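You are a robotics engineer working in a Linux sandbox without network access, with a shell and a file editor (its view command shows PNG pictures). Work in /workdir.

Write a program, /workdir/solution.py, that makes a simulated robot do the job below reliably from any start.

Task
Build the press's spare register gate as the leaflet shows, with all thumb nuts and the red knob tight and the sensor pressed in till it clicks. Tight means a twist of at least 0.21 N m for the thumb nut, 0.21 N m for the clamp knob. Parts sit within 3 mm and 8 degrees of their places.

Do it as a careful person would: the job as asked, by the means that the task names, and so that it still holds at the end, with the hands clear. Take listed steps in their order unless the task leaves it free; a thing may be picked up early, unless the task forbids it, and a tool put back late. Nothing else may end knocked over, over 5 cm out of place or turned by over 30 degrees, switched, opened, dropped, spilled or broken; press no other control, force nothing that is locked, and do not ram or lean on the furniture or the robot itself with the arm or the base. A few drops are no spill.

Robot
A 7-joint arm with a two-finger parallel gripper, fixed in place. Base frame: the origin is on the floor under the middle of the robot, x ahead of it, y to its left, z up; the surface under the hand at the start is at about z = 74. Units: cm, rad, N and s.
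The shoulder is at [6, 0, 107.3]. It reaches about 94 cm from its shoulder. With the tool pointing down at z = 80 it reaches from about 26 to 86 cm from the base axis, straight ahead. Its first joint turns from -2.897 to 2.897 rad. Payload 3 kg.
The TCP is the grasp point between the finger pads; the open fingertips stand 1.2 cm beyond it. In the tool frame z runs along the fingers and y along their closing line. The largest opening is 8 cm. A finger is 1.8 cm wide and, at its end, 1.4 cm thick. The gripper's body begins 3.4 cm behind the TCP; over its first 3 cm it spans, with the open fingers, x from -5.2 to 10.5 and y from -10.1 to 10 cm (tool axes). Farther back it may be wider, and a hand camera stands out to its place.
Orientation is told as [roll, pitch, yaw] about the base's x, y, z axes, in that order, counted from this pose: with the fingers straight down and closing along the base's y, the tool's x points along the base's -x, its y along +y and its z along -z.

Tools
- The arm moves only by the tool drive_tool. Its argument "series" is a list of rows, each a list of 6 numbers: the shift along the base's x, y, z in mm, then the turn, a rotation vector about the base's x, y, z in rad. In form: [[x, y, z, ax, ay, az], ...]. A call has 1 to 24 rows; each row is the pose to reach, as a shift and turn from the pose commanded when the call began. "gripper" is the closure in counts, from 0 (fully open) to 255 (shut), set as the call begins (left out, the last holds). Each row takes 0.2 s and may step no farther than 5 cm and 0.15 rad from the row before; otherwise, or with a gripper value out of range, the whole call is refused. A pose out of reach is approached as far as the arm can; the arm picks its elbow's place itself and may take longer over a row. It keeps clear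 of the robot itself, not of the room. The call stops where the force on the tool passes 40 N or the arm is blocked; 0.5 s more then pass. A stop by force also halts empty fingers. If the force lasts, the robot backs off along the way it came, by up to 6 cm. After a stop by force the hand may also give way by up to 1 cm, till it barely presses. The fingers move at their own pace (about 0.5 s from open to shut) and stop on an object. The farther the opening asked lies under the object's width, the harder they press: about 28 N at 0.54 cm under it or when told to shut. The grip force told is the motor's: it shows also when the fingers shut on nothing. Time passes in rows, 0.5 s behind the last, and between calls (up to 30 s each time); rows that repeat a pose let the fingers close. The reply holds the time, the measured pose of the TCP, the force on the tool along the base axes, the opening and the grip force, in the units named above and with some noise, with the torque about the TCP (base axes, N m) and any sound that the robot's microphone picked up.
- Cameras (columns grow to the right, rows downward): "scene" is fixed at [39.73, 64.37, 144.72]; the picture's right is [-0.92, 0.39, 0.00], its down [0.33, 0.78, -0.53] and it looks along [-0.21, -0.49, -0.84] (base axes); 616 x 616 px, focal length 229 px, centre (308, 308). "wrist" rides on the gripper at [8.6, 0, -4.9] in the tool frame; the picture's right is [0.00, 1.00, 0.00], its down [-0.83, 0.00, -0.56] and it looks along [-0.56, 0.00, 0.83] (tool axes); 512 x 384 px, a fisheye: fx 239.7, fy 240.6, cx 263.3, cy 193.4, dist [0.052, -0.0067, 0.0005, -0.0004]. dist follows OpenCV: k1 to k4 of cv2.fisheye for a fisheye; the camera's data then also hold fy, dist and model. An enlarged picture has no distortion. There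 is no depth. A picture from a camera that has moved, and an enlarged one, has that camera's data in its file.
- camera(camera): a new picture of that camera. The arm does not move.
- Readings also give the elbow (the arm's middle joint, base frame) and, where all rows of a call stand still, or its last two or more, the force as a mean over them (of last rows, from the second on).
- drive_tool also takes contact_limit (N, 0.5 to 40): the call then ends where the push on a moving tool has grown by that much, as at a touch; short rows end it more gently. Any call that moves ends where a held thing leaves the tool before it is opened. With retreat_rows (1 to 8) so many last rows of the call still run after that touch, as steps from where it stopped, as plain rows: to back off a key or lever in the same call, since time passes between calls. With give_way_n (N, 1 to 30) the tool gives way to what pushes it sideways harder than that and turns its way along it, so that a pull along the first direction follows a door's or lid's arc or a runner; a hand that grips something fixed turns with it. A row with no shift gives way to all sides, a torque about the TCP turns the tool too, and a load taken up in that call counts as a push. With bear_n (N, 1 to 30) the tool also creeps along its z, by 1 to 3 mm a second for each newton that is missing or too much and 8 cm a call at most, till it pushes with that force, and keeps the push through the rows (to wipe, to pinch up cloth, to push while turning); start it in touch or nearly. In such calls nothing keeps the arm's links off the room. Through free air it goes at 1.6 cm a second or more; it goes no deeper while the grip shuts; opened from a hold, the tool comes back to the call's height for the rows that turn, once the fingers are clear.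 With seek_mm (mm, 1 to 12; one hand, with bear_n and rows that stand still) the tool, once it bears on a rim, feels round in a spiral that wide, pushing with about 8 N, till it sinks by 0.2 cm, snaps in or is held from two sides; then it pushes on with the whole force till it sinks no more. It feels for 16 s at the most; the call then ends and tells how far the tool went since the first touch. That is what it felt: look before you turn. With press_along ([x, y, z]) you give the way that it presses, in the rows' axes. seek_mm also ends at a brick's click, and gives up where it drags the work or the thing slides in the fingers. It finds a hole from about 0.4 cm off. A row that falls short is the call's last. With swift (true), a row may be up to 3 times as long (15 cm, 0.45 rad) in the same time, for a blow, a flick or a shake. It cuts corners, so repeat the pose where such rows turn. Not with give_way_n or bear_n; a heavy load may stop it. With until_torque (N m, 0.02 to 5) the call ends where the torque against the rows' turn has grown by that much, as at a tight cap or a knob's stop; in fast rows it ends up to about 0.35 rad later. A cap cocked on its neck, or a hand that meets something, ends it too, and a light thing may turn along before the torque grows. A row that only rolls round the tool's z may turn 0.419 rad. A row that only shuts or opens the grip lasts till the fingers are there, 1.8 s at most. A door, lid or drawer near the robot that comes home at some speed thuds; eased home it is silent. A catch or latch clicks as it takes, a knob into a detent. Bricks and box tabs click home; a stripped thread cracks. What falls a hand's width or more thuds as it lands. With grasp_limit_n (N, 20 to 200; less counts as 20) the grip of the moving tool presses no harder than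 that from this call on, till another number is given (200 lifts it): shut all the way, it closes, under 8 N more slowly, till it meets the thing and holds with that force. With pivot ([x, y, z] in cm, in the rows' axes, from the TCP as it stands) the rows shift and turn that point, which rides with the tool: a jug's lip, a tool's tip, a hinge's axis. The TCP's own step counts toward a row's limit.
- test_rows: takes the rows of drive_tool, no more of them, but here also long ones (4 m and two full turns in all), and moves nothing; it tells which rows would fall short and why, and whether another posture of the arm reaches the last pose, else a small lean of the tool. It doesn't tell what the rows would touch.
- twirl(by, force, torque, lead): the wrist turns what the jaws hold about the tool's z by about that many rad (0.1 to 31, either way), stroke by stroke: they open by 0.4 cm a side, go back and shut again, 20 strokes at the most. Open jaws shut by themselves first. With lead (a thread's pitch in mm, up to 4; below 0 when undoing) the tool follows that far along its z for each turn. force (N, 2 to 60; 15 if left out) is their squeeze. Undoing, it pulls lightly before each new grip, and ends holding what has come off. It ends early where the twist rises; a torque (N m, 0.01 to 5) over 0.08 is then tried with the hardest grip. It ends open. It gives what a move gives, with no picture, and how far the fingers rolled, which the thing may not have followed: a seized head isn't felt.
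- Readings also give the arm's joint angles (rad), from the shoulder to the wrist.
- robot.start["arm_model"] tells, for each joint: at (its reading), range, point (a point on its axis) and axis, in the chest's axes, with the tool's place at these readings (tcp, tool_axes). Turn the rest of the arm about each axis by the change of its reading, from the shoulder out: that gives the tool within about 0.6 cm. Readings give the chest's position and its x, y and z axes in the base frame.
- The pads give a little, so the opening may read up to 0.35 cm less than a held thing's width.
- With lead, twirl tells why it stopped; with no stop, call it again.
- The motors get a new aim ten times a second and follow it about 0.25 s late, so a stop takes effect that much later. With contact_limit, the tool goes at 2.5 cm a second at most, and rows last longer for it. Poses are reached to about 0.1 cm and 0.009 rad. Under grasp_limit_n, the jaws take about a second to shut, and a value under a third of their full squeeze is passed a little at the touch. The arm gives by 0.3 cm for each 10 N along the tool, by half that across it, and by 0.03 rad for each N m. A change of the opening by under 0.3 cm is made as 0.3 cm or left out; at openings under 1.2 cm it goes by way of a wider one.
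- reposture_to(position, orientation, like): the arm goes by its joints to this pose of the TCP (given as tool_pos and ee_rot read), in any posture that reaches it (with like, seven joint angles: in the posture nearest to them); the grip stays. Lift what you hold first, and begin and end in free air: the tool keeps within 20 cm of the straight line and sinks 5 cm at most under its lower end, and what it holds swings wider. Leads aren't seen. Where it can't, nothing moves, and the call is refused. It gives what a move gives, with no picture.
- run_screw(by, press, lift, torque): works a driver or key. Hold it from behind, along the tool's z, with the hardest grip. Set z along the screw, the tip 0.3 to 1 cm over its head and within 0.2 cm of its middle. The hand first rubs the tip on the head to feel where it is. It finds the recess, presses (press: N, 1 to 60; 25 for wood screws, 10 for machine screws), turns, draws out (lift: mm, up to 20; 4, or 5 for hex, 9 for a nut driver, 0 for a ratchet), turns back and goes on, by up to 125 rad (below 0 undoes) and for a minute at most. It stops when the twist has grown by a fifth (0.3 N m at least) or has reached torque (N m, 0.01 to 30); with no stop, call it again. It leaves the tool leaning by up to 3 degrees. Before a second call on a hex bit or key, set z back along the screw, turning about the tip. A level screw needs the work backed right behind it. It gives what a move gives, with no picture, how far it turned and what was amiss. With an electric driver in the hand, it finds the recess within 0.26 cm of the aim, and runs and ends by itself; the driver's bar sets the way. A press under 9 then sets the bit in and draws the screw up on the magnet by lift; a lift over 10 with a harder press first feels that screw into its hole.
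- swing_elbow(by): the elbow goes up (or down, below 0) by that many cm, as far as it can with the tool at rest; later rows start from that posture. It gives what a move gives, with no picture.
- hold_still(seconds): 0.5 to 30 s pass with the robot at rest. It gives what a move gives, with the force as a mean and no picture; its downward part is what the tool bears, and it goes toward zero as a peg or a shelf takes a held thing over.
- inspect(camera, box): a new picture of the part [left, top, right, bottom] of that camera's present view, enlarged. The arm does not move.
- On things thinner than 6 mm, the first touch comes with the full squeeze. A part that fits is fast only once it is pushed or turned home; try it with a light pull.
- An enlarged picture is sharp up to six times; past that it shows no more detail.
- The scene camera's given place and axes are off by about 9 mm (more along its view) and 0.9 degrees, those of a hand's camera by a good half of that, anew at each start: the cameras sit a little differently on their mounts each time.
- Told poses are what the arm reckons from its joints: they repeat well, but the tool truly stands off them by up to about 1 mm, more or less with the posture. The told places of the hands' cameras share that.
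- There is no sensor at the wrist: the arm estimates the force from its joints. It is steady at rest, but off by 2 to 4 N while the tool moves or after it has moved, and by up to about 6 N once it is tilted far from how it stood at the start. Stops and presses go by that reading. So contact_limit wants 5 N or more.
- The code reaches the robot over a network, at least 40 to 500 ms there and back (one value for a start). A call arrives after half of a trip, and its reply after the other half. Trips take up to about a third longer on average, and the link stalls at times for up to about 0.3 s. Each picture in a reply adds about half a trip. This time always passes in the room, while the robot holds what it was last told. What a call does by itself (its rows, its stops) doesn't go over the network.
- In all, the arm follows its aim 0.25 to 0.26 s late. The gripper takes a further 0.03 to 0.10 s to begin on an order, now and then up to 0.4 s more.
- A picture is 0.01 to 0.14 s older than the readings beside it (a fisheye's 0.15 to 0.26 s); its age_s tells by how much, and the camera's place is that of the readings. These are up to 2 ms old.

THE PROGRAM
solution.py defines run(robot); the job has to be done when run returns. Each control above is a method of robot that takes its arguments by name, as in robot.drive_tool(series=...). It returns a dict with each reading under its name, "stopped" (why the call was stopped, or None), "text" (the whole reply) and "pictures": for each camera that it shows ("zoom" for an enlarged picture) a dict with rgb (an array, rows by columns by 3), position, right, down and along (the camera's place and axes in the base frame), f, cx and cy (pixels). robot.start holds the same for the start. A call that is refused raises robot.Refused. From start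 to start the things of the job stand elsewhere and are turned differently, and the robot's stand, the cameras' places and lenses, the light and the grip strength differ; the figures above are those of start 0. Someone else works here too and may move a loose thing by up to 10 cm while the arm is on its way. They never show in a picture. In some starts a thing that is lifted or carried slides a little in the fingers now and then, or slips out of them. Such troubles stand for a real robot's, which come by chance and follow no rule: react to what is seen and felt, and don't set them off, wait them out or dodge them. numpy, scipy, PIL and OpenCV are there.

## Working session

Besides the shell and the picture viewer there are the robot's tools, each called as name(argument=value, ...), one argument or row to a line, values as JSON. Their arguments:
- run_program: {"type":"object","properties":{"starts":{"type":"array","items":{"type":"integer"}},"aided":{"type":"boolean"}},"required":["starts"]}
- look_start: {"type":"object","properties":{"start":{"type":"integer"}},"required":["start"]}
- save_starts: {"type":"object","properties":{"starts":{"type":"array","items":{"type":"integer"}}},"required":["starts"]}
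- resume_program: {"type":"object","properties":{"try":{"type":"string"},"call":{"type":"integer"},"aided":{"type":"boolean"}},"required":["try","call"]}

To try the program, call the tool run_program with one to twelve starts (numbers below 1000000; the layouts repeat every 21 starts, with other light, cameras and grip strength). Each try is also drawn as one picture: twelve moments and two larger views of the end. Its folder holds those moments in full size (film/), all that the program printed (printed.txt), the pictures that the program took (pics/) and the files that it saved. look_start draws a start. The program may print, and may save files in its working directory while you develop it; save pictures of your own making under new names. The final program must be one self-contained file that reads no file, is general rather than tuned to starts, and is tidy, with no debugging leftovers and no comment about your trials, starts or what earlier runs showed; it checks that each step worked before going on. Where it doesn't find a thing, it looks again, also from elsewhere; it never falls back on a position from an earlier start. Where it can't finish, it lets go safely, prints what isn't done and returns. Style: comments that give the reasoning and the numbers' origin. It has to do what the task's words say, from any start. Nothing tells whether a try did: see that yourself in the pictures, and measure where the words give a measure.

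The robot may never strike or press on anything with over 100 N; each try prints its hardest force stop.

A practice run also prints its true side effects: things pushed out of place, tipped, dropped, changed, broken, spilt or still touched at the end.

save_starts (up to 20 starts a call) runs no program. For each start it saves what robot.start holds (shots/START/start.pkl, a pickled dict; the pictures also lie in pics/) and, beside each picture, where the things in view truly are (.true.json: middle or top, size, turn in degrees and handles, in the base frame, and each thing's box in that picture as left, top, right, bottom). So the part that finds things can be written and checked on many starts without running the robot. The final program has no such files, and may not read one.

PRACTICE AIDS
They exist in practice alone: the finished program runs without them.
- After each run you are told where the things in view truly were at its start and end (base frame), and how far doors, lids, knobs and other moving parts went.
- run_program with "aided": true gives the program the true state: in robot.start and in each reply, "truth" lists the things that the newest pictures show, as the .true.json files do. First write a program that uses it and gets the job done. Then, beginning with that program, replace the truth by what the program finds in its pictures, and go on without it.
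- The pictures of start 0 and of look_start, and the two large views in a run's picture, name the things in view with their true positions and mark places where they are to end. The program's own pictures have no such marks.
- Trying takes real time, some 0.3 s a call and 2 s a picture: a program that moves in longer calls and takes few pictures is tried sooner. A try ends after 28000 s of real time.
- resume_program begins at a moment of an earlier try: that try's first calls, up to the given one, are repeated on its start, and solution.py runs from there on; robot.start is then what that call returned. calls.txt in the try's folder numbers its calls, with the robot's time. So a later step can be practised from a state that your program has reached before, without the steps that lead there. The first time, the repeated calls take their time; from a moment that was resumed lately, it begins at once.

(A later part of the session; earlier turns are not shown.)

```bash
cd /workdir && cat src/30_vision.py src/35_calib.py
```

```text
# ---------------------------------------------------------------- pictures
class Picture:
    """A picture with its camera.  `mount` is the error of the `told` camera pose, in its own axes."""

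    def __init__(self, data, told, mount):
        self.rgb, self.told = data["rgb"], told
        self.height, self.width = self.rgb.shape[:2]
        self.f = np.array([data["f"], data.get("fy", data["f"])])
        self.centre = np.array([data["cx"], data["cy"]]) - 0.5
        self.dist = data["dist"] if data.get("model") == "fisheye" else None
        self.set_mount(mount)
        # The root evens out the grain between light and dark areas.
        self.soft = cv2.GaussianBlur(np.sqrt(self.rgb.astype(np.float32)), (0, 0), 0.8)
        self.grain = np.median(norm(self.soft[::3, 1:] - self.soft[::3, :-1], axis=2))
        self.hand = []                  # (shape, pose) of the fingers
        self.free = np.ones((self.height, self.width), np.float32)      # 0 on edges that are accounted for
        self.maps = {}

    def set_mount(self, mount):
        self.pose = self.told @ mount
        self.eye = self.pose[:3, 3]

    def project(self, pts, pose=None):
        q = apply(inv(self.pose if pose is None else pose), pts)
        if self.dist is None:
            return q[..., :2] / np.maximum(q[..., 2:], 1e-3) * self.f + self.centre
        return fisheye(q, self.dist) * self.f + self.centre

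    def inside(self, px, margin=0):
        ok = ((px >= margin) & (px <= np.array([self.width, self.height]) - 1 - margin)).all(-1)
        if self.dist is not None:
            ok &= norm(px - self.centre, axis=-1) < LENS_RADIUS
        return ok

    def sample(self, image, px):
        px = px.astype(np.float32)
        return cv2.remap(image, px[..., 0], px[..., 1], cv2.INTER_LINEAR, borderMode=cv2.BORDER_REPLICATE)

    def ground(self, px, height):
        """Where the ray through a pixel meets that height."""
        xy = (np.asarray(px, float) - self.centre) / self.f
        if self.dist is not None:
            xy = cv2.fisheye.undistortPoints(xy.reshape(1, 1, 2), np.eye(3), np.array(self.dist)).ravel()
        ray = self.pose[:3, :3] @ (*xy, 1)
        return self.eye + ray * (height - self.eye[2]) / min(ray[2], -1e-3)

    def scale(self, point):
        """Pixels per cm at that point."""
        return self.f[0] / norm(point - self.eye)


def fisheye(q, k):
    r = np.maximum(np.hypot(q[..., 0], q[..., 1]), 1e-9)
    a = np.arctan2(r, q[..., 2])
    return q[..., :2] * (a * (1 + k[0] * a ** 2 + k[1] * a ** 4 + k[2] * a ** 6 + k[3] * a ** 8) / r)[..., None]


def tones(soft):
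    """Log brightness, blueness and greenness: light and colour cast only add constants to these."""
    r, g, b = np.moveaxis(2 * np.log(soft + 0.7), -1, 0)
    return np.stack([(r + g + b) / 3, b - r, g - (r + b) / 2], -1)


# ---------------------------------------------------------------- fitting outlines to edges
WINDOWS = (0.35, 0.2, 0.1, 0.1)         # cm; how far each round of a fit looks for the edges


def in_sight(pic, pts, blockers, margin=4):
    """Which of the points are in the picture and behind nothing."""
    keep = pic.inside(pic.project(pts), margin) & (apply(inv(pic.pose), pts)[:, 2] > 1)
    rays = pts - pic.eye
    rays /= norm(rays, axis=1, keepdims=True)
    for shape, pose in list(blockers) + pic.hand:
        near = keep & (norm(np.cross(rays, apply(pose, shape.middle) - pic.eye), axis=1) < shape.size / 2 + 0.5)
        if near.any():
            back = inv(pose)
            keep[near] = ~shape.hides(apply(back, pts[near]), apply(back, pic.eye), shape.slack)
    return keep


def visible_outline(pic, shape, pose, blockers, step):
    """The outline's points and tangents (own frame) that this picture can show."""
    pts, tans = shape.outline(apply(inv(pose), pic.eye), step)
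    keep = in_sight(pic, apply(pose, pts), blockers)
    return pts[keep], tans[keep]


def normals(pic, pose, pts, tans):
    px = pic.project(apply(pose, pts))
    along = pic.project(apply(pose, pts + 0.01 * tans)) - px
    along /= norm(along, axis=1, keepdims=True) + 1e-9
    return px, along, np.c_[-along[:, 1], along[:, 0]]


def nearest_edges(pic, px, along, across, window):
    """For each point, the offset (px) and weight of the best edge across the outline."""
    pitch = max(0.5, window / 16)
    steps = np.arange(-window - 2 * pitch, window + 2.01 * pitch, pitch)
    rays = px[:, None] + across[:, None] * steps[:, None]
    before, after = (pic.sample(pic.soft, rays + s * along[:, None]) + pic.sample(pic.soft, rays + 3 * s * along[:, None])
                     for s in SIDES)
    profile = (before + after) / 4
    slope = norm(profile[:, 2:] - profile[:, :-2], axis=2) / (2 * pitch)
    askew = norm(before - after, axis=2)[:, 2:-2] / 8          # the slope along the outline
    a, b, c, steps = slope[:, :-2], slope[:, 1:-1], slope[:, 2:], steps[2:-2]
    peak = (b >= a) & (b > c) & (b > max(0.12, 1.5 * pic.grain)) & (b > 2 * askew)
    peak &= pic.sample(pic.free, rays[:, 2:-2]) > 0.5
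    merit = np.where(peak, np.minimum(b, 0.8) * np.exp(-1.4 * (steps / window) ** 2), 0)
    k = merit.argmax(1)
    a, b, c = (v[np.arange(len(k)), k] for v in (a, b, c))
    offset = steps[k] + 0.5 * pitch * (a - c) / np.minimum(a - 2 * b + c, -1e-6)
    return offset, np.where(merit.max(1) > 0, np.minimum(b / 0.6, 1), 0)


def frame_at(shape, pose, axes):
    frame = np.eye(4) if axes is None else axes.copy()
    frame[:3, 3] = apply(pose, shape.middle)
    return frame


def fit(shape, pose, pics, sigma, windows, blockers=(), axes=None, start=(0,) * 6):
    """Moves a shape till its outline lies on the pictures' edges.

    sigma is the doubt in the given pose: shifts and turns about the shape's middle in `axes`
    (the robot's if None); the search begins `start` away from it.  windows are the search widths
    in cm, one for each round.
    Returns the pose and the share of the outline that lies on an edge.
    """
    frame = frame_at(shape, pose, axes)
    local = inv(frame) @ pose
    sigma = np.maximum(sigma, 1e-5)
    x, support = np.array(start, float), 0.0
    for width in windows:
        now = frame @ nudge(x) @ local
        rows = []
        for pic in pics:
            scale = pic.scale(frame[:3, 3])
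            pts, tans = visible_outline(pic, shape, now, blockers, max(4 / scale, shape.size / 150))
            if len(pts) < 6:
                continue
            px, along, across = normals(pic, now, pts, tans)
            window = max(2.5, width * scale)
            offset, weight = nearest_edges(pic, px, along, across, window)
            slopes = [((pic.project(apply(frame @ nudge(x + d) @ local, pts)) - px) * across).sum(1) / 1e-4
                      for d in 1e-4 * np.eye(6)]
            # An edge is placed to about half a pixel, and never better than its bevel of 0.15 mm.
            noise = np.hypot(0.5, 0.015 * scale)
            rows.append(np.c_[np.array(slopes).T / noise, offset / noise, weight,
                              np.full(len(pts), max(1.2, window / noise / 3))])
        if not rows:
            return pose, 0.0
        rows = np.vstack(rows)
        J, offset, weight, spread = rows[:, :6], rows[:, 6], rows[:, 7], rows[:, 8]
        step = np.zeros(6)
        for _ in range(6):
            # Neighbours on one edge err alike, so ten of them count as one measurement.
            w = 0.1 * weight / (1 + ((offset - J @ step) / spread) ** 2) ** 2
            step = np.linalg.solve(J.T @ (J * w[:, None]) + np.diag(sigma ** -2.0), J.T @ (w * offset) - x / sigma ** 2)
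        x = x + step
        support = np.mean(np.minimum(2 * weight, 1) * (np.abs(offset - J @ step) < 2.5))
    return frame @ nudge(x) @ local, support


def edge_maps(pic, shrink, border):
    """Edge strength for eight directions in the picture made smaller, spread by a pixel, with an empty border."""
    if (shrink, border) not in pic.maps:
        small, free = (cv2.resize(image, None, fx=1 / shrink, fy=1 / shrink, interpolation=cv2.INTER_AREA)
                       for image in (pic.soft, pic.free))
        gx, gy = (cv2.Sobel(small, -1, *d, scale=1 / 8) for d in ((1, 0), (0, 1)))
        power = [norm(gx * np.cos(a) + gy * np.sin(a), axis=2) for a in np.arange(8) * np.pi / 8]
        clear = [free * np.tanh(np.maximum(power[k] - 1.5 * power[(k + 4) % 8] - 0.05, 0) / 0.4) for k in range(8)]
        pic.maps[shrink, border] = np.array([np.pad(cv2.GaussianBlur(c, (0, 0), 0.6), border) for c in clear], np.float32)
    return pic.maps[shrink, border]


def directions(across):
    return np.round(np.arctan2(across[:, 1], across[:, 0]) / (np.pi / 8)).astype(int) % 8


def votes_round(pic, shape, pose, blockers, shrink, r):
    """How well the outline suits the edges at each shift of up to r pixels of the smaller picture."""
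    pts, tans = visible_outline(pic, shape, pose, blockers, shape.size / 22)
    if len(pts) < 12:
        return np.zeros((2 * r + 1, 2 * r + 1))
    px, _, across = normals(pic, pose, pts, tans)
    at, maps = np.round((px + 0.5) / shrink - 0.5).astype(int) + 1, edge_maps(pic, shrink, r + 1)
    votes = sum(maps[k, v:v + 2 * r + 1, u:u + 2 * r + 1] for k, (u, v) in zip(directions(across), at))
    return votes / (len(pts) + 10)


def search(shape, poses, pic, reach, blockers=(), cell=0.12):
    """Slides the outline of each pose over the picture, up to `reach` cm; the best come first."""
    scale = pic.scale(apply(poses[0], shape.middle))
    shrink = max(1, int(round(scale * cell)))
    r = int(np.ceil(reach * scale / shrink))
    found = []
    for pose in poses:
        votes = votes_round(pic, shape, pose, blockers, shrink, r)
        if votes.any():
            v, u = np.unravel_index(votes.argmax(), votes.shape)
            middle = apply(pose, shape.middle)
            there = pic.ground(pic.project(middle) + shrink * np.array([u - r, v - r]), middle[2])
            found.append((votes[v, u], shift(*there - middle) @ pose))
    return sorted(found, key=lambda f: -f[0])


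def unlike(shape, A, B):
    """How far the shape at one pose stands out of itself at the other."""
    return shape.distance(apply(inv(B) @ A, shape.skin(max(1.0, shape.size / 10)))).max()


def tumble(shape, pose, pics, reach, blockers):
    """Poses at any tilt, up to `reach` cm from the given one, that suit all the pictures; the best come first.

    Random turns are tried on coarse edge maps, and then turns near the best of them on finer ones.
    """
    rng, middle = np.random.default_rng(0), apply(pose, shape.middle)
    turns = Rotation.from_matrix(pose[:3, :3])
    turns = Rotation.concatenate([Rotation.random(700, rng),
                                  Rotation.from_rotvec(rng.normal(0, 1.5 / shape.size, (200, 3))) * turns])
    for cell in (0.25, 0.18, 0.12):
        ticks = np.arange(-reach, reach, cell)
        grid = middle + np.stack(np.meshgrid(ticks, ticks, ticks), -1).reshape(-1, 3)
        poses, lookups = np.tile(np.eye(4), (len(turns), 1, 1)), []
        poses[:, :3, :3], poses[:, :3, 3] = turns.as_matrix(), middle - turns.apply(shape.middle)
        for pic in pics:
            shrink = max(1, int(round(cell * pic.scale(middle))))
            at = np.round((pic.project(grid) - pic.project(middle)) / shrink).astype(int)
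            r = np.abs(at).max()
            lookups.append((pic, shrink, r, (at + r) @ (1, 2 * r + 1)))
        found = []
        for T in poses:
            votes = sum(votes_round(pic, shape, T, blockers, shrink, r).take(at) for pic, shrink, r, at in lookups)
            found.append((votes.max(), shift(*grid[votes.argmax()] - middle) @ T))
        best = []
        for _, T in sorted(found, key=lambda f: -f[0]):
            if len(best) < 20 and all(unlike(shape, T, other) > 2 * cell for other in best):
                best.append(T)
        best = np.array(best)
        turns = Rotation.from_matrix(np.repeat(best[:, :3, :3], 10, 0))
        turns = Rotation.from_rotvec(rng.normal(0, 2 * cell / shape.size, (len(turns), 3))) * turns
    return best


def refit(shape, pose, pics, sigma, spread, blockers=(), axes=None):
    """Like fit, for a thing that may have moved: where it fits poorly, poses up to `spread` away are tried too."""
    windows = (0.3, 0.2, 0.1, 0.06, 0.06)
    best = fit(shape, pose, pics, sigma, windows, blockers, axes)
    if best[1] > 0.85:
        return best
    frame = frame_at(shape, pose, axes)
    step = np.maximum(np.repeat((0.12, 0.3 / shape.size), 3), np.array(spread) / 10)
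    ticks = [d * np.arange(-int(s / d), int(s / d) + 1) for s, d in zip(spread, step)]
    grid = np.stack(np.meshgrid(*ticks), -1).reshape(-1, 6)
    turns, votes = Rotation.from_rotvec(grid[:, 3:]).as_matrix().transpose(0, 2, 1), np.zeros(len(grid))
    for pic in pics:
        pts, tans = visible_outline(pic, shape, pose, blockers, shape.size / 25)
        shrink = max(1, int(round(0.1 * pic.scale(frame[:3, 3]))))
        maps = edge_maps(pic, shrink, 1)
        px = pic.project(apply(frame, apply(inv(frame) @ pose, pts) @ turns + grid[:, None, :3]))
        u, v = np.moveaxis(np.clip((px + 0.5) / shrink + 1, 0, np.array(maps.shape[:0:-1]) - 1).astype(int), -1, 0)
        votes += maps[directions(normals(pic, pose, pts, tans)[2]), v, u].sum(1)
    # The farther the move, the better it has to fit to be believed.
    doubt = np.maximum(sigma, np.array(spread) / 2)
    votes *= 1 - 0.08 * norm(grid / (doubt + 1e-5), axis=1)
    need = best[1] + 0.05
    for _ in range(4):
        k = votes.argmax()
        votes[(np.abs(grid - grid[k]) < 2.5 * step).all(1)] = -1
        other, support = fit(shape, pose, pics, doubt, windows, blockers, axes, grid[k])
        move = inv(frame) @ other @ inv(pose) @ frame
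        merit = support - 0.08 * norm(np.r_[move[:3, 3], rotvec(move)] / (doubt + 1e-5))
        if merit > need:
            best, need = (other, support), merit
    return best


# ---------------------------------------------------------------- the base and the camera's mount
FLAT = np.array([1, 1, 0.05, 0.002, 0.002, 0.1])      # doubt in the pose of a thing that lies on a known top


def spot_base(pic):
    """Rough poses of the base from the two blue belts on its feed table, the likeliest first."""
    cell = 0.5
    xs, ys = (np.arange(c - 60, c + 60, cell) for c in pic.eye[:2])
    px = pic.project(np.stack(np.broadcast_arrays(xs[None], ys[:, None], BENCH + 3.6), -1))
    seen = pic.inside(px)
    top = tones(pic.sample(pic.soft, px))[..., 1:]
    blue, green = np.moveaxis(np.where(seen[..., None], top, np.median(top[seen], 0)).astype(np.float32), -1, 0)
    k = np.arange(-32, 33) * cell
    found = []
    for yaw in np.radians(np.arange(0, 360, 6)):
        x = k[None] * np.cos(yaw) + k[:, None] * np.sin(yaw) - 7.8
        y = np.abs(k[:, None] * np.cos(yaw) - k[None] * np.sin(yaw))
        grey = (x > -12.3) & (x < 6) & (y < np.where(x < -3.3, 12, 8))
        belt = grey & (x < -3.1) & (y > 3.8) & (y < 6.2)
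        share = belt.sum() / grey.sum()
        mean = (grey / grey.sum()).astype(np.float32)
        contrast = cv2.filter2D(blue, -1, (belt / belt.sum() - mean).astype(np.float32))
        spread = sum(cv2.filter2D(c * c, -1, mean) - cv2.filter2D(c, -1, mean) ** 2 for c in (blue, green))
        match = contrast * np.sqrt(share / (1 - share) / (np.maximum(spread, 0) + 0.03 ** 2))
        i, j = np.unravel_index(match.argmax(), match.shape)
        found.append((match[i, j], shift(xs[j], ys[i], BENCH) @ turn(z=yaw) @ shift(x=7.8)))
    found.sort(key=lambda f: -f[0])
    fits = [fit(BASE, pose, [pic], FLAT, (1.0, 0.7, 0.5, 0.3)) for match, pose in found[:8] if match > 0.5]
    return sorted(fits, key=lambda f: -f[1])


def calibrate(pics, base):
    """The error of the camera's mount, and the base's pose, from pictures with the hand turned differently.

    The base stands still, so whatever makes it seem to move from picture to picture is the mount's error.
    Returns the mount, the base's pose and the remaining misfit in pixels.
    """
    def misfit(x):
        pose = base @ nudge(x[6:])
        out = [(pic.project(apply(pose, pts), pic.told @ nudge(x[:6])) - px).ravel() * 3 / np.sqrt(len(pts))
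               for pic, pts, px in views]
        # The mount's stated error, a level base, and the bench's height to the arm's accuracy.
        return np.concatenate(out + [x[:3] / 0.6, x[3:6] / 0.012, x[9:11] / 0.002, [(pose[2, 3] - BENCH) / 0.1]])

    x = np.zeros(12)
    for first in (True, False, False):          # each round starts the outlines nearer to their edges
        views = []
        for pic in pics:
            pic.set_mount(nudge(x[:6]))
            starts = [base @ nudge(x[6:])]
            if first:
                turned = [base @ turn(z=a) for a in np.radians((-3, -1.5, 0, 1.5, 3))]
                starts = [pose for _, pose in search(BASE, turned, pic, 3.0, cell=0.2)[:2]]
            fits = [fit(BASE, pose, [pic], np.array([1, 1, 1, 0.02, 0.02, 0.03]), (0.6, 0.4, 0.3, 0.2, 0.1, 0.1))
                    for pose in starts]
            pose, support = max(fits, key=lambda f: f[1], default=(None, 0))
            if support > 0.5:
                pts = visible_outline(pic, BASE, pose, (), 1.5)[0]
                views.append((pic, pts, pic.project(apply(pose, pts))))
        if len(views) < len(pics) - 1:
            return np.eye(4), base, np.inf
        best = least_squares(misfit, x, x_scale=[1, 1, 1, 0.03, 0.03, 0.03] * 2)
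        x = best.x
    for pic in pics:
        pic.set_mount(nudge(x[:6]))
    return nudge(x[:6]), base @ nudge(x[6:]), np.sqrt(2 * best.cost / len(views)) / 3
```

```bash
cd /workdir && cat src/40_scene.py
```

```text
# ---------------------------------------------------------------- what lies where
class Thing:
    def __init__(self, kind, pose):
        self.kind, self.shape, self.pose = kind, kind.shape, pose
        self.seated = False             # built into the gate
        self.studied = False            # measured from three sides where it lies

    @property
    def middle(self):
        return apply(self.pose, self.shape.middle)


class TopView:
    """The bench from straight above, pieced together from the steepest picture of each spot."""
    CELL = 0.25

    def __init__(self, pics, low, high, level):
        self.xs, self.ys = (np.arange(a, b, self.CELL) for a, b in zip(low, high))
        self.grid = np.stack(np.broadcast_arrays(self.xs[None], self.ys[:, None], level), -1)
        self.tones = np.full(self.grid.shape, 9.0, np.float32)          # like nothing
        self.source = np.full(self.grid.shape[:2], -1)
        self.pics = pics
        best = np.zeros(self.grid.shape[:2])
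        for k, pic in enumerate(pics):
            steep = (pic.eye[2] - level) / norm(self.grid - pic.eye, axis=2)
            use = steep > np.maximum(best, 0.4)
            use[use] = in_sight(pic, self.grid[use], (), 1)
            self.tones[use] = tones(pic.sample(pic.soft, pic.project(self.grid)))[use]
            best[use], self.source[use] = steep[use], k

    def within(self, outline):
        """The cells inside a convex outline."""
        corners = np.round((outline - self.grid[0, 0, :2]) / self.CELL).astype(np.int32)
        return cv2.fillConvexPoly(np.zeros(self.source.shape, np.uint8), corners, 1) > 0

    def shows(self, thing, blockers):
        """Whether a thing lies within the view, and most of it in sight."""
        pts = apply(thing.pose, thing.shape.skin(1.5))
        inside = (pts[:, :2] > self.grid[0, 0, :2]) & (pts[:, :2] < self.grid[-1, -1, :2])
        return inside.all(1).mean() > 0.5 and np.any([in_sight(pic, pts, blockers) for pic in self.pics], 0).mean() > 0.5

    def covered(self, thing):
        """The cells in which that thing shows."""
        out = np.zeros(self.source.shape, bool)
        near = norm(self.grid - thing.middle, axis=2) < thing.shape.size + 1
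        back = inv(thing.pose)
        for k, pic in enumerate(self.pics):
            use = near & (self.source == k)
            if use.any():
                below = self.grid[use] + (self.grid[use] - pic.eye) * 0.1
                out[use] = thing.shape.hides(apply(back, below), apply(back, pic.eye), 0.1)
        return out

    def peaks(self, like, where, kind, rest, yaws, count):
        """The places and turns at which the kind's footprint covers its colour best."""
        n = int((kind.shape.size / 2 + 1.5) / self.CELL)
        k = np.arange(-n, n + 1) * self.CELL
        under = np.stack(np.broadcast_arrays(k[None], k[:, None], -1.0), -1).reshape(-1, 3)
        under, above = apply(inv(rest), under), apply(inv(rest), (0, 0, 1e4))
        inner, outer = (np.any([solid.hides(under, above, grow) for solid in kind.cores], 0) for grow in (0, 0.8))
        rim = outer & ~inner
        stamp = (inner / inner.sum() - 0.85 * rim / rim.sum()).reshape(len(k), -1).astype(np.float32)
        best, turns = np.full(like.shape, -1.0), np.zeros(like.shape)
        for yaw in yaws:
            turned = cv2.warpAffine(stamp, cv2.getRotationMatrix2D((n, n), -np.degrees(yaw), 1), stamp.shape)
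            match = cv2.filter2D(like, -1, turned, borderType=cv2.BORDER_CONSTANT)
            turns[match > best] = yaw
            best = np.maximum(best, match)
        best *= where
        found = []
        while len(found) < count and best.max() > 0.08:
            i, j = np.unravel_index(best.argmax(), best.shape)
            found.append((self.xs[j], self.ys[i], turns[i, j]))
            best[np.hypot(self.xs[None] - self.xs[j], self.ys[:, None] - self.ys[i]) < 1.5 + 0.08 * kind.shape.size] = 0
        return found


class Scene:
    """All that is known to be on the bench."""

    def __init__(self, base, pics):
        self.base = Thing(GATE, base)
        self.things = [self.base]
        self.bench = base[2, 3]
        self.clutter = np.zeros((0, 3))         # points on things that are no part of the job
        self.outline = None                     # of the bench top
        self.ghosts = []                        # finds that a closer look did not bear out
        self.misses = []                        # tool poses at which a grasp failed
        # Round the base most of the ground is bare, and greener than anything that lies on it.
        view = TopView(pics, base[:2, 3] - 30, base[:2, 3] + 30, self.bench)
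        ground = view.tones[(view.source >= 0) & ~view.covered(self.base)]
        self.bench_tone = np.median(ground[ground[:, 2] > np.percentile(ground[:, 2], 85) - 0.04], 0)

    def of(self, kind):
        return [t for t in self.things if t.kind is kind]

    def loose(self, kinds=COUNTS):
        return [t for t in self.things if t.kind in kinds and not t.seated]

    def missing(self, *kinds):
        return sum(COUNTS[kind] - len(self.of(kind)) for kind in kinds)

    def on_base(self, thing):
        x, y, _ = apply(inv(self.base.pose), thing.middle)
        return BASE.low[0] < x < BASE.high[0] and abs(y) < 15

    def blockers(self, *but):
        return [(t.shape, t.pose) for t in self.things if t not in but]

    def level(self, x, y):
        """The height of what a thing would rest on there."""
        z = np.arange(0.05, 13, 0.1)
        column = np.c_[x + 0 * z, y + 0 * z, self.bench + z]
        inside = sum(t.shape.distance(apply(inv(t.pose), column)) < 0
                     for t in self.things if t.kind in FIXTURES or t.seated)
        return self.bench + (z[inside > 0].max() + 0.05 if inside.any() else 0)

    def likeness(self, kind, shades):
        """How well these tones suit the kind.  Brass that mirrors a lamp burns out to white."""
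        glare = (kind in (BLOCK, BRIDGE)) & (np.abs(shades[..., 0] - 5.6) < 0.1)
        return np.maximum(kind.likeness(shades - self.bench_tone), 0.7 * glare)

    def colour_match(self, kind, pose, pics, blockers):
        """How much of the thing shows in its colour; of several boxes, the worst counts."""
        shares = []
        for solid in kind.cores:
            pts = solid.skin(max(0.4, solid.size / 25))
            inner = apply(pose, pts + 0.25 * (solid.middle - pts))
            samples = [np.zeros(3)]
            for pic in pics:
                seen = in_sight(pic, apply(pose, pts), blockers) & ~kind.shape.hides(pts, apply(inv(pose), pic.eye))
                if seen.any():
                    shades = tones(pic.sample(pic.soft, pic.project(inner[seen])[None]))[0]
                    samples.append(self.likeness(kind, shades))
            shares.append(np.concatenate(samples).mean())
        return min(shares)

    def hidden(self, thing, tool):
        """How much of a thing's upper half the others hide from the camera, with the tool at that pose."""
        pts, eye = apply(thing.pose, thing.shape.skin(max(0.5, thing.shape.size / 12))), (tool @ CAMERA)[:3, 3]
        pts = pts[pts[:, 2] >= thing.middle[2]]
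        return np.any([shape.hides(apply(inv(pose), pts), apply(inv(pose), eye))
                       for shape, pose in self.blockers(thing)], 0).mean()

    def merit(self, kind, pose, support, pics, blockers):
        """From 0 to 1: how well a fitted pose suits the edges and the colour, and whether enough of it shows."""
        pts = apply(pose, kind.shape.skin(max(1.0, kind.shape.size / 10)))
        seen = np.any([in_sight(pic, pts, blockers) for pic in pics], 0).mean()
        return support * min(1, self.colour_match(kind, pose, pics, blockers) / 0.55) * min(1, seen / 0.5)

    def locate(self, kind, pose, pics, reach, blockers, swing=0.0):
        """The best pose within `reach` and `swing` of the given one, and its merit."""
        pts = apply(pose, kind.shape.skin(max(1.0, kind.shape.size / 10)))
        shown = [in_sight(pic, pts, blockers).sum() * np.sqrt(pic.scale(pts.mean(0))) for pic in pics]
        pics = [pics[k] for k in np.argsort(shown)[::-1][:4] if shown[k] > 0.3 * max(shown)]
        if not pics:
            return pose, 0.0
        middle = shift(*apply(pose, kind.shape.middle))
        steps = int(swing * kind.shape.size / 0.5)
        turns = [middle @ turn(z=a) @ inv(middle) @ pose for a in np.linspace(-swing, swing, 2 * steps + 1) * (steps > 0)]
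        fits = [fit(kind.shape, start, pics, FLAT, WINDOWS, blockers)
                for _, start in search(kind.shape, turns, pics[0], reach, blockers)[:2]]
        pose, support = max(fits, key=lambda f: f[1], default=(pose, 0.0))
        return pose, self.merit(kind, pose, support, pics, blockers)

    def mask(self, pics, *but):
        """Blanks out the edges of the known things, so that no other thing is fitted to them."""
        for pic, thing in itertools.product(pics, [t for t in self.things if t not in but]):
            scale = pic.scale(thing.middle)
            pts = visible_outline(pic, thing.shape, thing.pose, self.blockers(thing, *but), 3 / scale)[0]
            for u, v in np.round(pic.project(apply(thing.pose, pts))).astype(int):
                cv2.circle(pic.free, (u, v), max(2, int(0.12 * scale)), 0, -1)
            pic.maps = {}

    def study(self, thing, pics):
        """Like locate, for a thing that may have fallen and lie any way up, in pictures from several sides."""
        kind, shape, blockers = thing.kind, thing.shape, self.blockers(thing)
        self.mask(pics, thing)
        found = []
        for start in [thing.pose, *tumble(shape, thing.pose, pics, 2.2, blockers)]:
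            pose, support = fit(shape, start, pics, np.repeat((0.3, 0.15), 3), WINDOWS, blockers)
            skin = apply(pose, shape.skin(0.5))
            # Some of it may be in a socket or round a stud, but none of it in the bench.
            inside = np.any([other.distance(apply(inv(T), skin)) < -0.2 for other, T in blockers], 0).mean()
            if inside < 0.45 and skin[:, 2].min() > self.bench - 0.25:
                found.append((pose, self.merit(kind, pose, support, pics, blockers)))
        return max(found, key=lambda f: f[1], default=(thing.pose, 0.0))

    def clearance(self, shape, pose, others):
        """How far a shape is from the bench and the others; below zero where it cuts into one."""
        skin = apply(pose, np.vstack([shape.skin(0.5), shape.solids[0].mean(1)]))
        return min(skin[:, 2].min() - self.bench, *(s.distance(apply(inv(p), skin)).min() for s, p in others))

    def find(self, kind, view, count, rests):
        """Places at which a thing of that kind may lie that is not yet known, as (merit, pose), the best first."""
        like = self.likeness(kind, view.tones).astype(np.float32)
        for thing in self.things:
            # Something may lie on the base, the rack or the cradle; where it has their colour, it comes last.
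            alike = min(1, 3 * kind.likeness(thing.kind.colour[0])) if thing.kind in FIXTURES else np.inf
            like[view.covered(thing)] *= max(0, 1 - 0.75 * alike)
        found, where = [], view.within(self.outline)
        for rest in rests:
            yaws = kind.yaws(rest, 1.5)
            swing = 0.0 if len(yaws) == 1 else yaws[1] * (2 if kind.shape.size < 8 else 1)
            if kind is LEAFLET:         # it faces the worker, as the base does; the floor's edges do not
                yaws = yaws[np.abs(wrap(yaws - yaw_of(self.base.pose))) < 0.7]
            for x, y, yaw in view.peaks(like, where, kind, rest, yaws, count + 4):
                level = self.level(x, y) if kind.shape.size < 10 else self.bench
                for way in (0, np.pi) if kind is RACK else (0,):
                    pose, merit = self.locate(kind, shift(x, y, level) @ turn(z=yaw + way) @ rest, view.pics, 1.5,
                                              self.blockers(), swing)
                    # One that seems to cut into something is either false or leans on it.
                    found.append((merit * (1 if self.clearance(kind.shape, pose, self.blockers()) > -0.35 else 0.5), pose))
        best = []
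        for merit, pose in sorted(found, key=lambda f: -f[0]):
            ghost = any(g.kind is kind and norm(g.middle - apply(pose, kind.shape.middle)) < 1.5 for g in self.ghosts)
            if not ghost and (not best or self.clearance(kind.shape, pose, [(kind.shape, p) for _, p in best]) > -0.35):
                best.append((merit, pose))
        return best[:count]

    def add(self, kind, pose, pics):
        """Notes a thing, and what belongs with it."""
        self.things.append(Thing(kind, pose))
        if kind is LEAFLET:
            self.things.append(Thing(STAND, pose @ inv(kind.rests[0])))
        if kind is RACK:
            fingers = [self.locate(FINGER, pose @ seat, pics, 0.4, self.blockers()) for seat in RACK_SEATS]
            fingers = sorted(fingers, key=lambda f: -f[1])[:COUNTS[FINGER] - len(self.of(FINGER))]
            self.things += [Thing(FINGER, finger) for finger, merit in fingers if merit > 0.2]
        if kind is PINCH and not self.of(CRADLE):
            under = shift(*pose[:2, 3], self.bench) @ turn(z=np.arctan2(pose[1, 2], pose[0, 2]))
            tries = [self.locate(CRADLE, under @ shift(y=3 * s), pics, 0.3, self.blockers()) for s in SIDES]
            self.things.append(Thing(CRADLE, max(tries, key=lambda t: t[1])[0]))

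    def update(self, view):
        """Forgets the things that this view shows to be gone, and notes those that it clearly shows lying as usual."""
        for thing in self.loose() + self.of(RACK) + self.of(CRADLE):
            if view.shows(thing, self.blockers(thing)):
                pose, merit = self.locate(thing.kind, thing.pose, view.pics, 0.5, self.blockers(thing), 0.1)
                if not thing.studied:
                    thing.pose = pose
                if merit < 0.3:
                    note("gone", thing.kind.name, merit)  # DEV
                    self.things.remove(thing)
        # Large and boldly coloured things come first, and then no longer mislead the search for the others.
        for kind in (LEAFLET, RACK, DRIVE, PINCH, BRIDGE, BAR, GUIDE, PAD, SENSOR, KNOB, SPRING, BLOCK, NUT, FINGER):
            missing = (COUNTS[kind] or 1) - len(self.of(kind))
            if missing > 0:
                for merit, pose in self.find(kind, view, missing, kind.rests[:1]):
                    if merit > (0.55 if COUNTS[kind] else 0.35):
                        note("found", kind.name, (inv(self.base.pose) @ pose)[:3, 3], pose[2, :3], merit)  # DEV
                        self.add(kind, pose, view.pics)

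    def map_clutter(self, view):
        """Notes what is neither bench nor a known thing, and takes it to be 1 cm high."""
        known = np.any([view.covered(t) for t in self.things], 0).astype(np.uint8)
        odd = view.within(self.outline) & (np.abs(view.tones - self.bench_tone) > (1.2, 0.2, 0.09)).any(-1)
        odd &= (view.source >= 0) & (cv2.dilate(known, np.ones((7, 7))) == 0)
        stale = ((self.clutter[:, :2] > view.grid[0, 0, :2]) & (self.clutter[:, :2] < view.grid[-1, -1, :2])).all(1)
        self.clutter = np.vstack([self.clutter[~stale], view.grid[cv2.erode(odd.astype(np.uint8), np.ones((2, 2))) > 0]])

    def map_bench(self, view):
        """Notes the outline of all that is bench-coloured."""
        green = (np.abs(view.tones - self.bench_tone) < (0.8, 0.12, 0.05)).all(-1).astype(np.uint8)
        hull = cv2.convexHull(cv2.findNonZero(cv2.erode(green, np.ones((5, 5)))))
        self.outline = view.grid[0, 0, :2] + hull[:, 0] * view.CELL

    def inland(self, point):
        """How far a point lies inside the bench's edge."""
        return cv2.pointPolygonTest(self.outline.astype(np.float32), tuple(map(float, point[:2])), True)


class Relief:
    """The heights of all that is on the bench round a point.  What clears it can always rise straight up."""
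    CELLS = 400

    def __init__(self, scene, centre, cell, margins, but=()):
        self.cell, self.margins = cell, margins
        self.low = centre[:2] - cell * self.CELLS / 2
        heights = np.full((self.CELLS, self.CELLS), scene.bench, np.float32)
        near = [t for t in scene.things if t not in but and norm(t.middle - centre) < t.shape.size / 2 + 0.7 * cell * self.CELLS]
        for pts in [apply(t.pose, t.shape.skin(cell)) for t in near]:
            np.maximum.at(heights, self.cells(pts), pts[:, 2])
        for dx, dy in itertools.product((0, 0.12), repeat=2):
            np.maximum.at(heights, self.cells(scene.clutter + (dx, dy, 0)), scene.clutter[:, 2])
        heights = cv2.morphologyEx(heights, cv2.MORPH_CLOSE, np.ones((3, 3)))
        heights[[0, -1]] = heights[:, [0, -1]] = scene.bench        # what lay outside has piled up on the border
        self.widened = []
        for n in np.round(np.array(margins) / cell).astype(int):
            k = np.arange(-n, n + 1)
            self.widened.append(cv2.dilate(heights, (np.hypot(k[None], k[:, None]) < n + 0.5).astype(np.uint8)))

    def cells(self, pts):
        ij = np.clip(((pts[..., :2] - self.low) / self.cell).astype(int), 0, self.CELLS - 1)
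        return ij[..., 0], ij[..., 1]

    def gaps(self, poses, pts):
        """For each margin and pose: the least height of the points over the relief widened by that margin."""
        world = pts @ poses[:, :3, :3].transpose(0, 2, 1) + poses[:, None, :3, 3]
        cells = self.cells(world)
        return np.array([(world[..., 2] - heights[cells]).min(1) for heights in self.widened])
```

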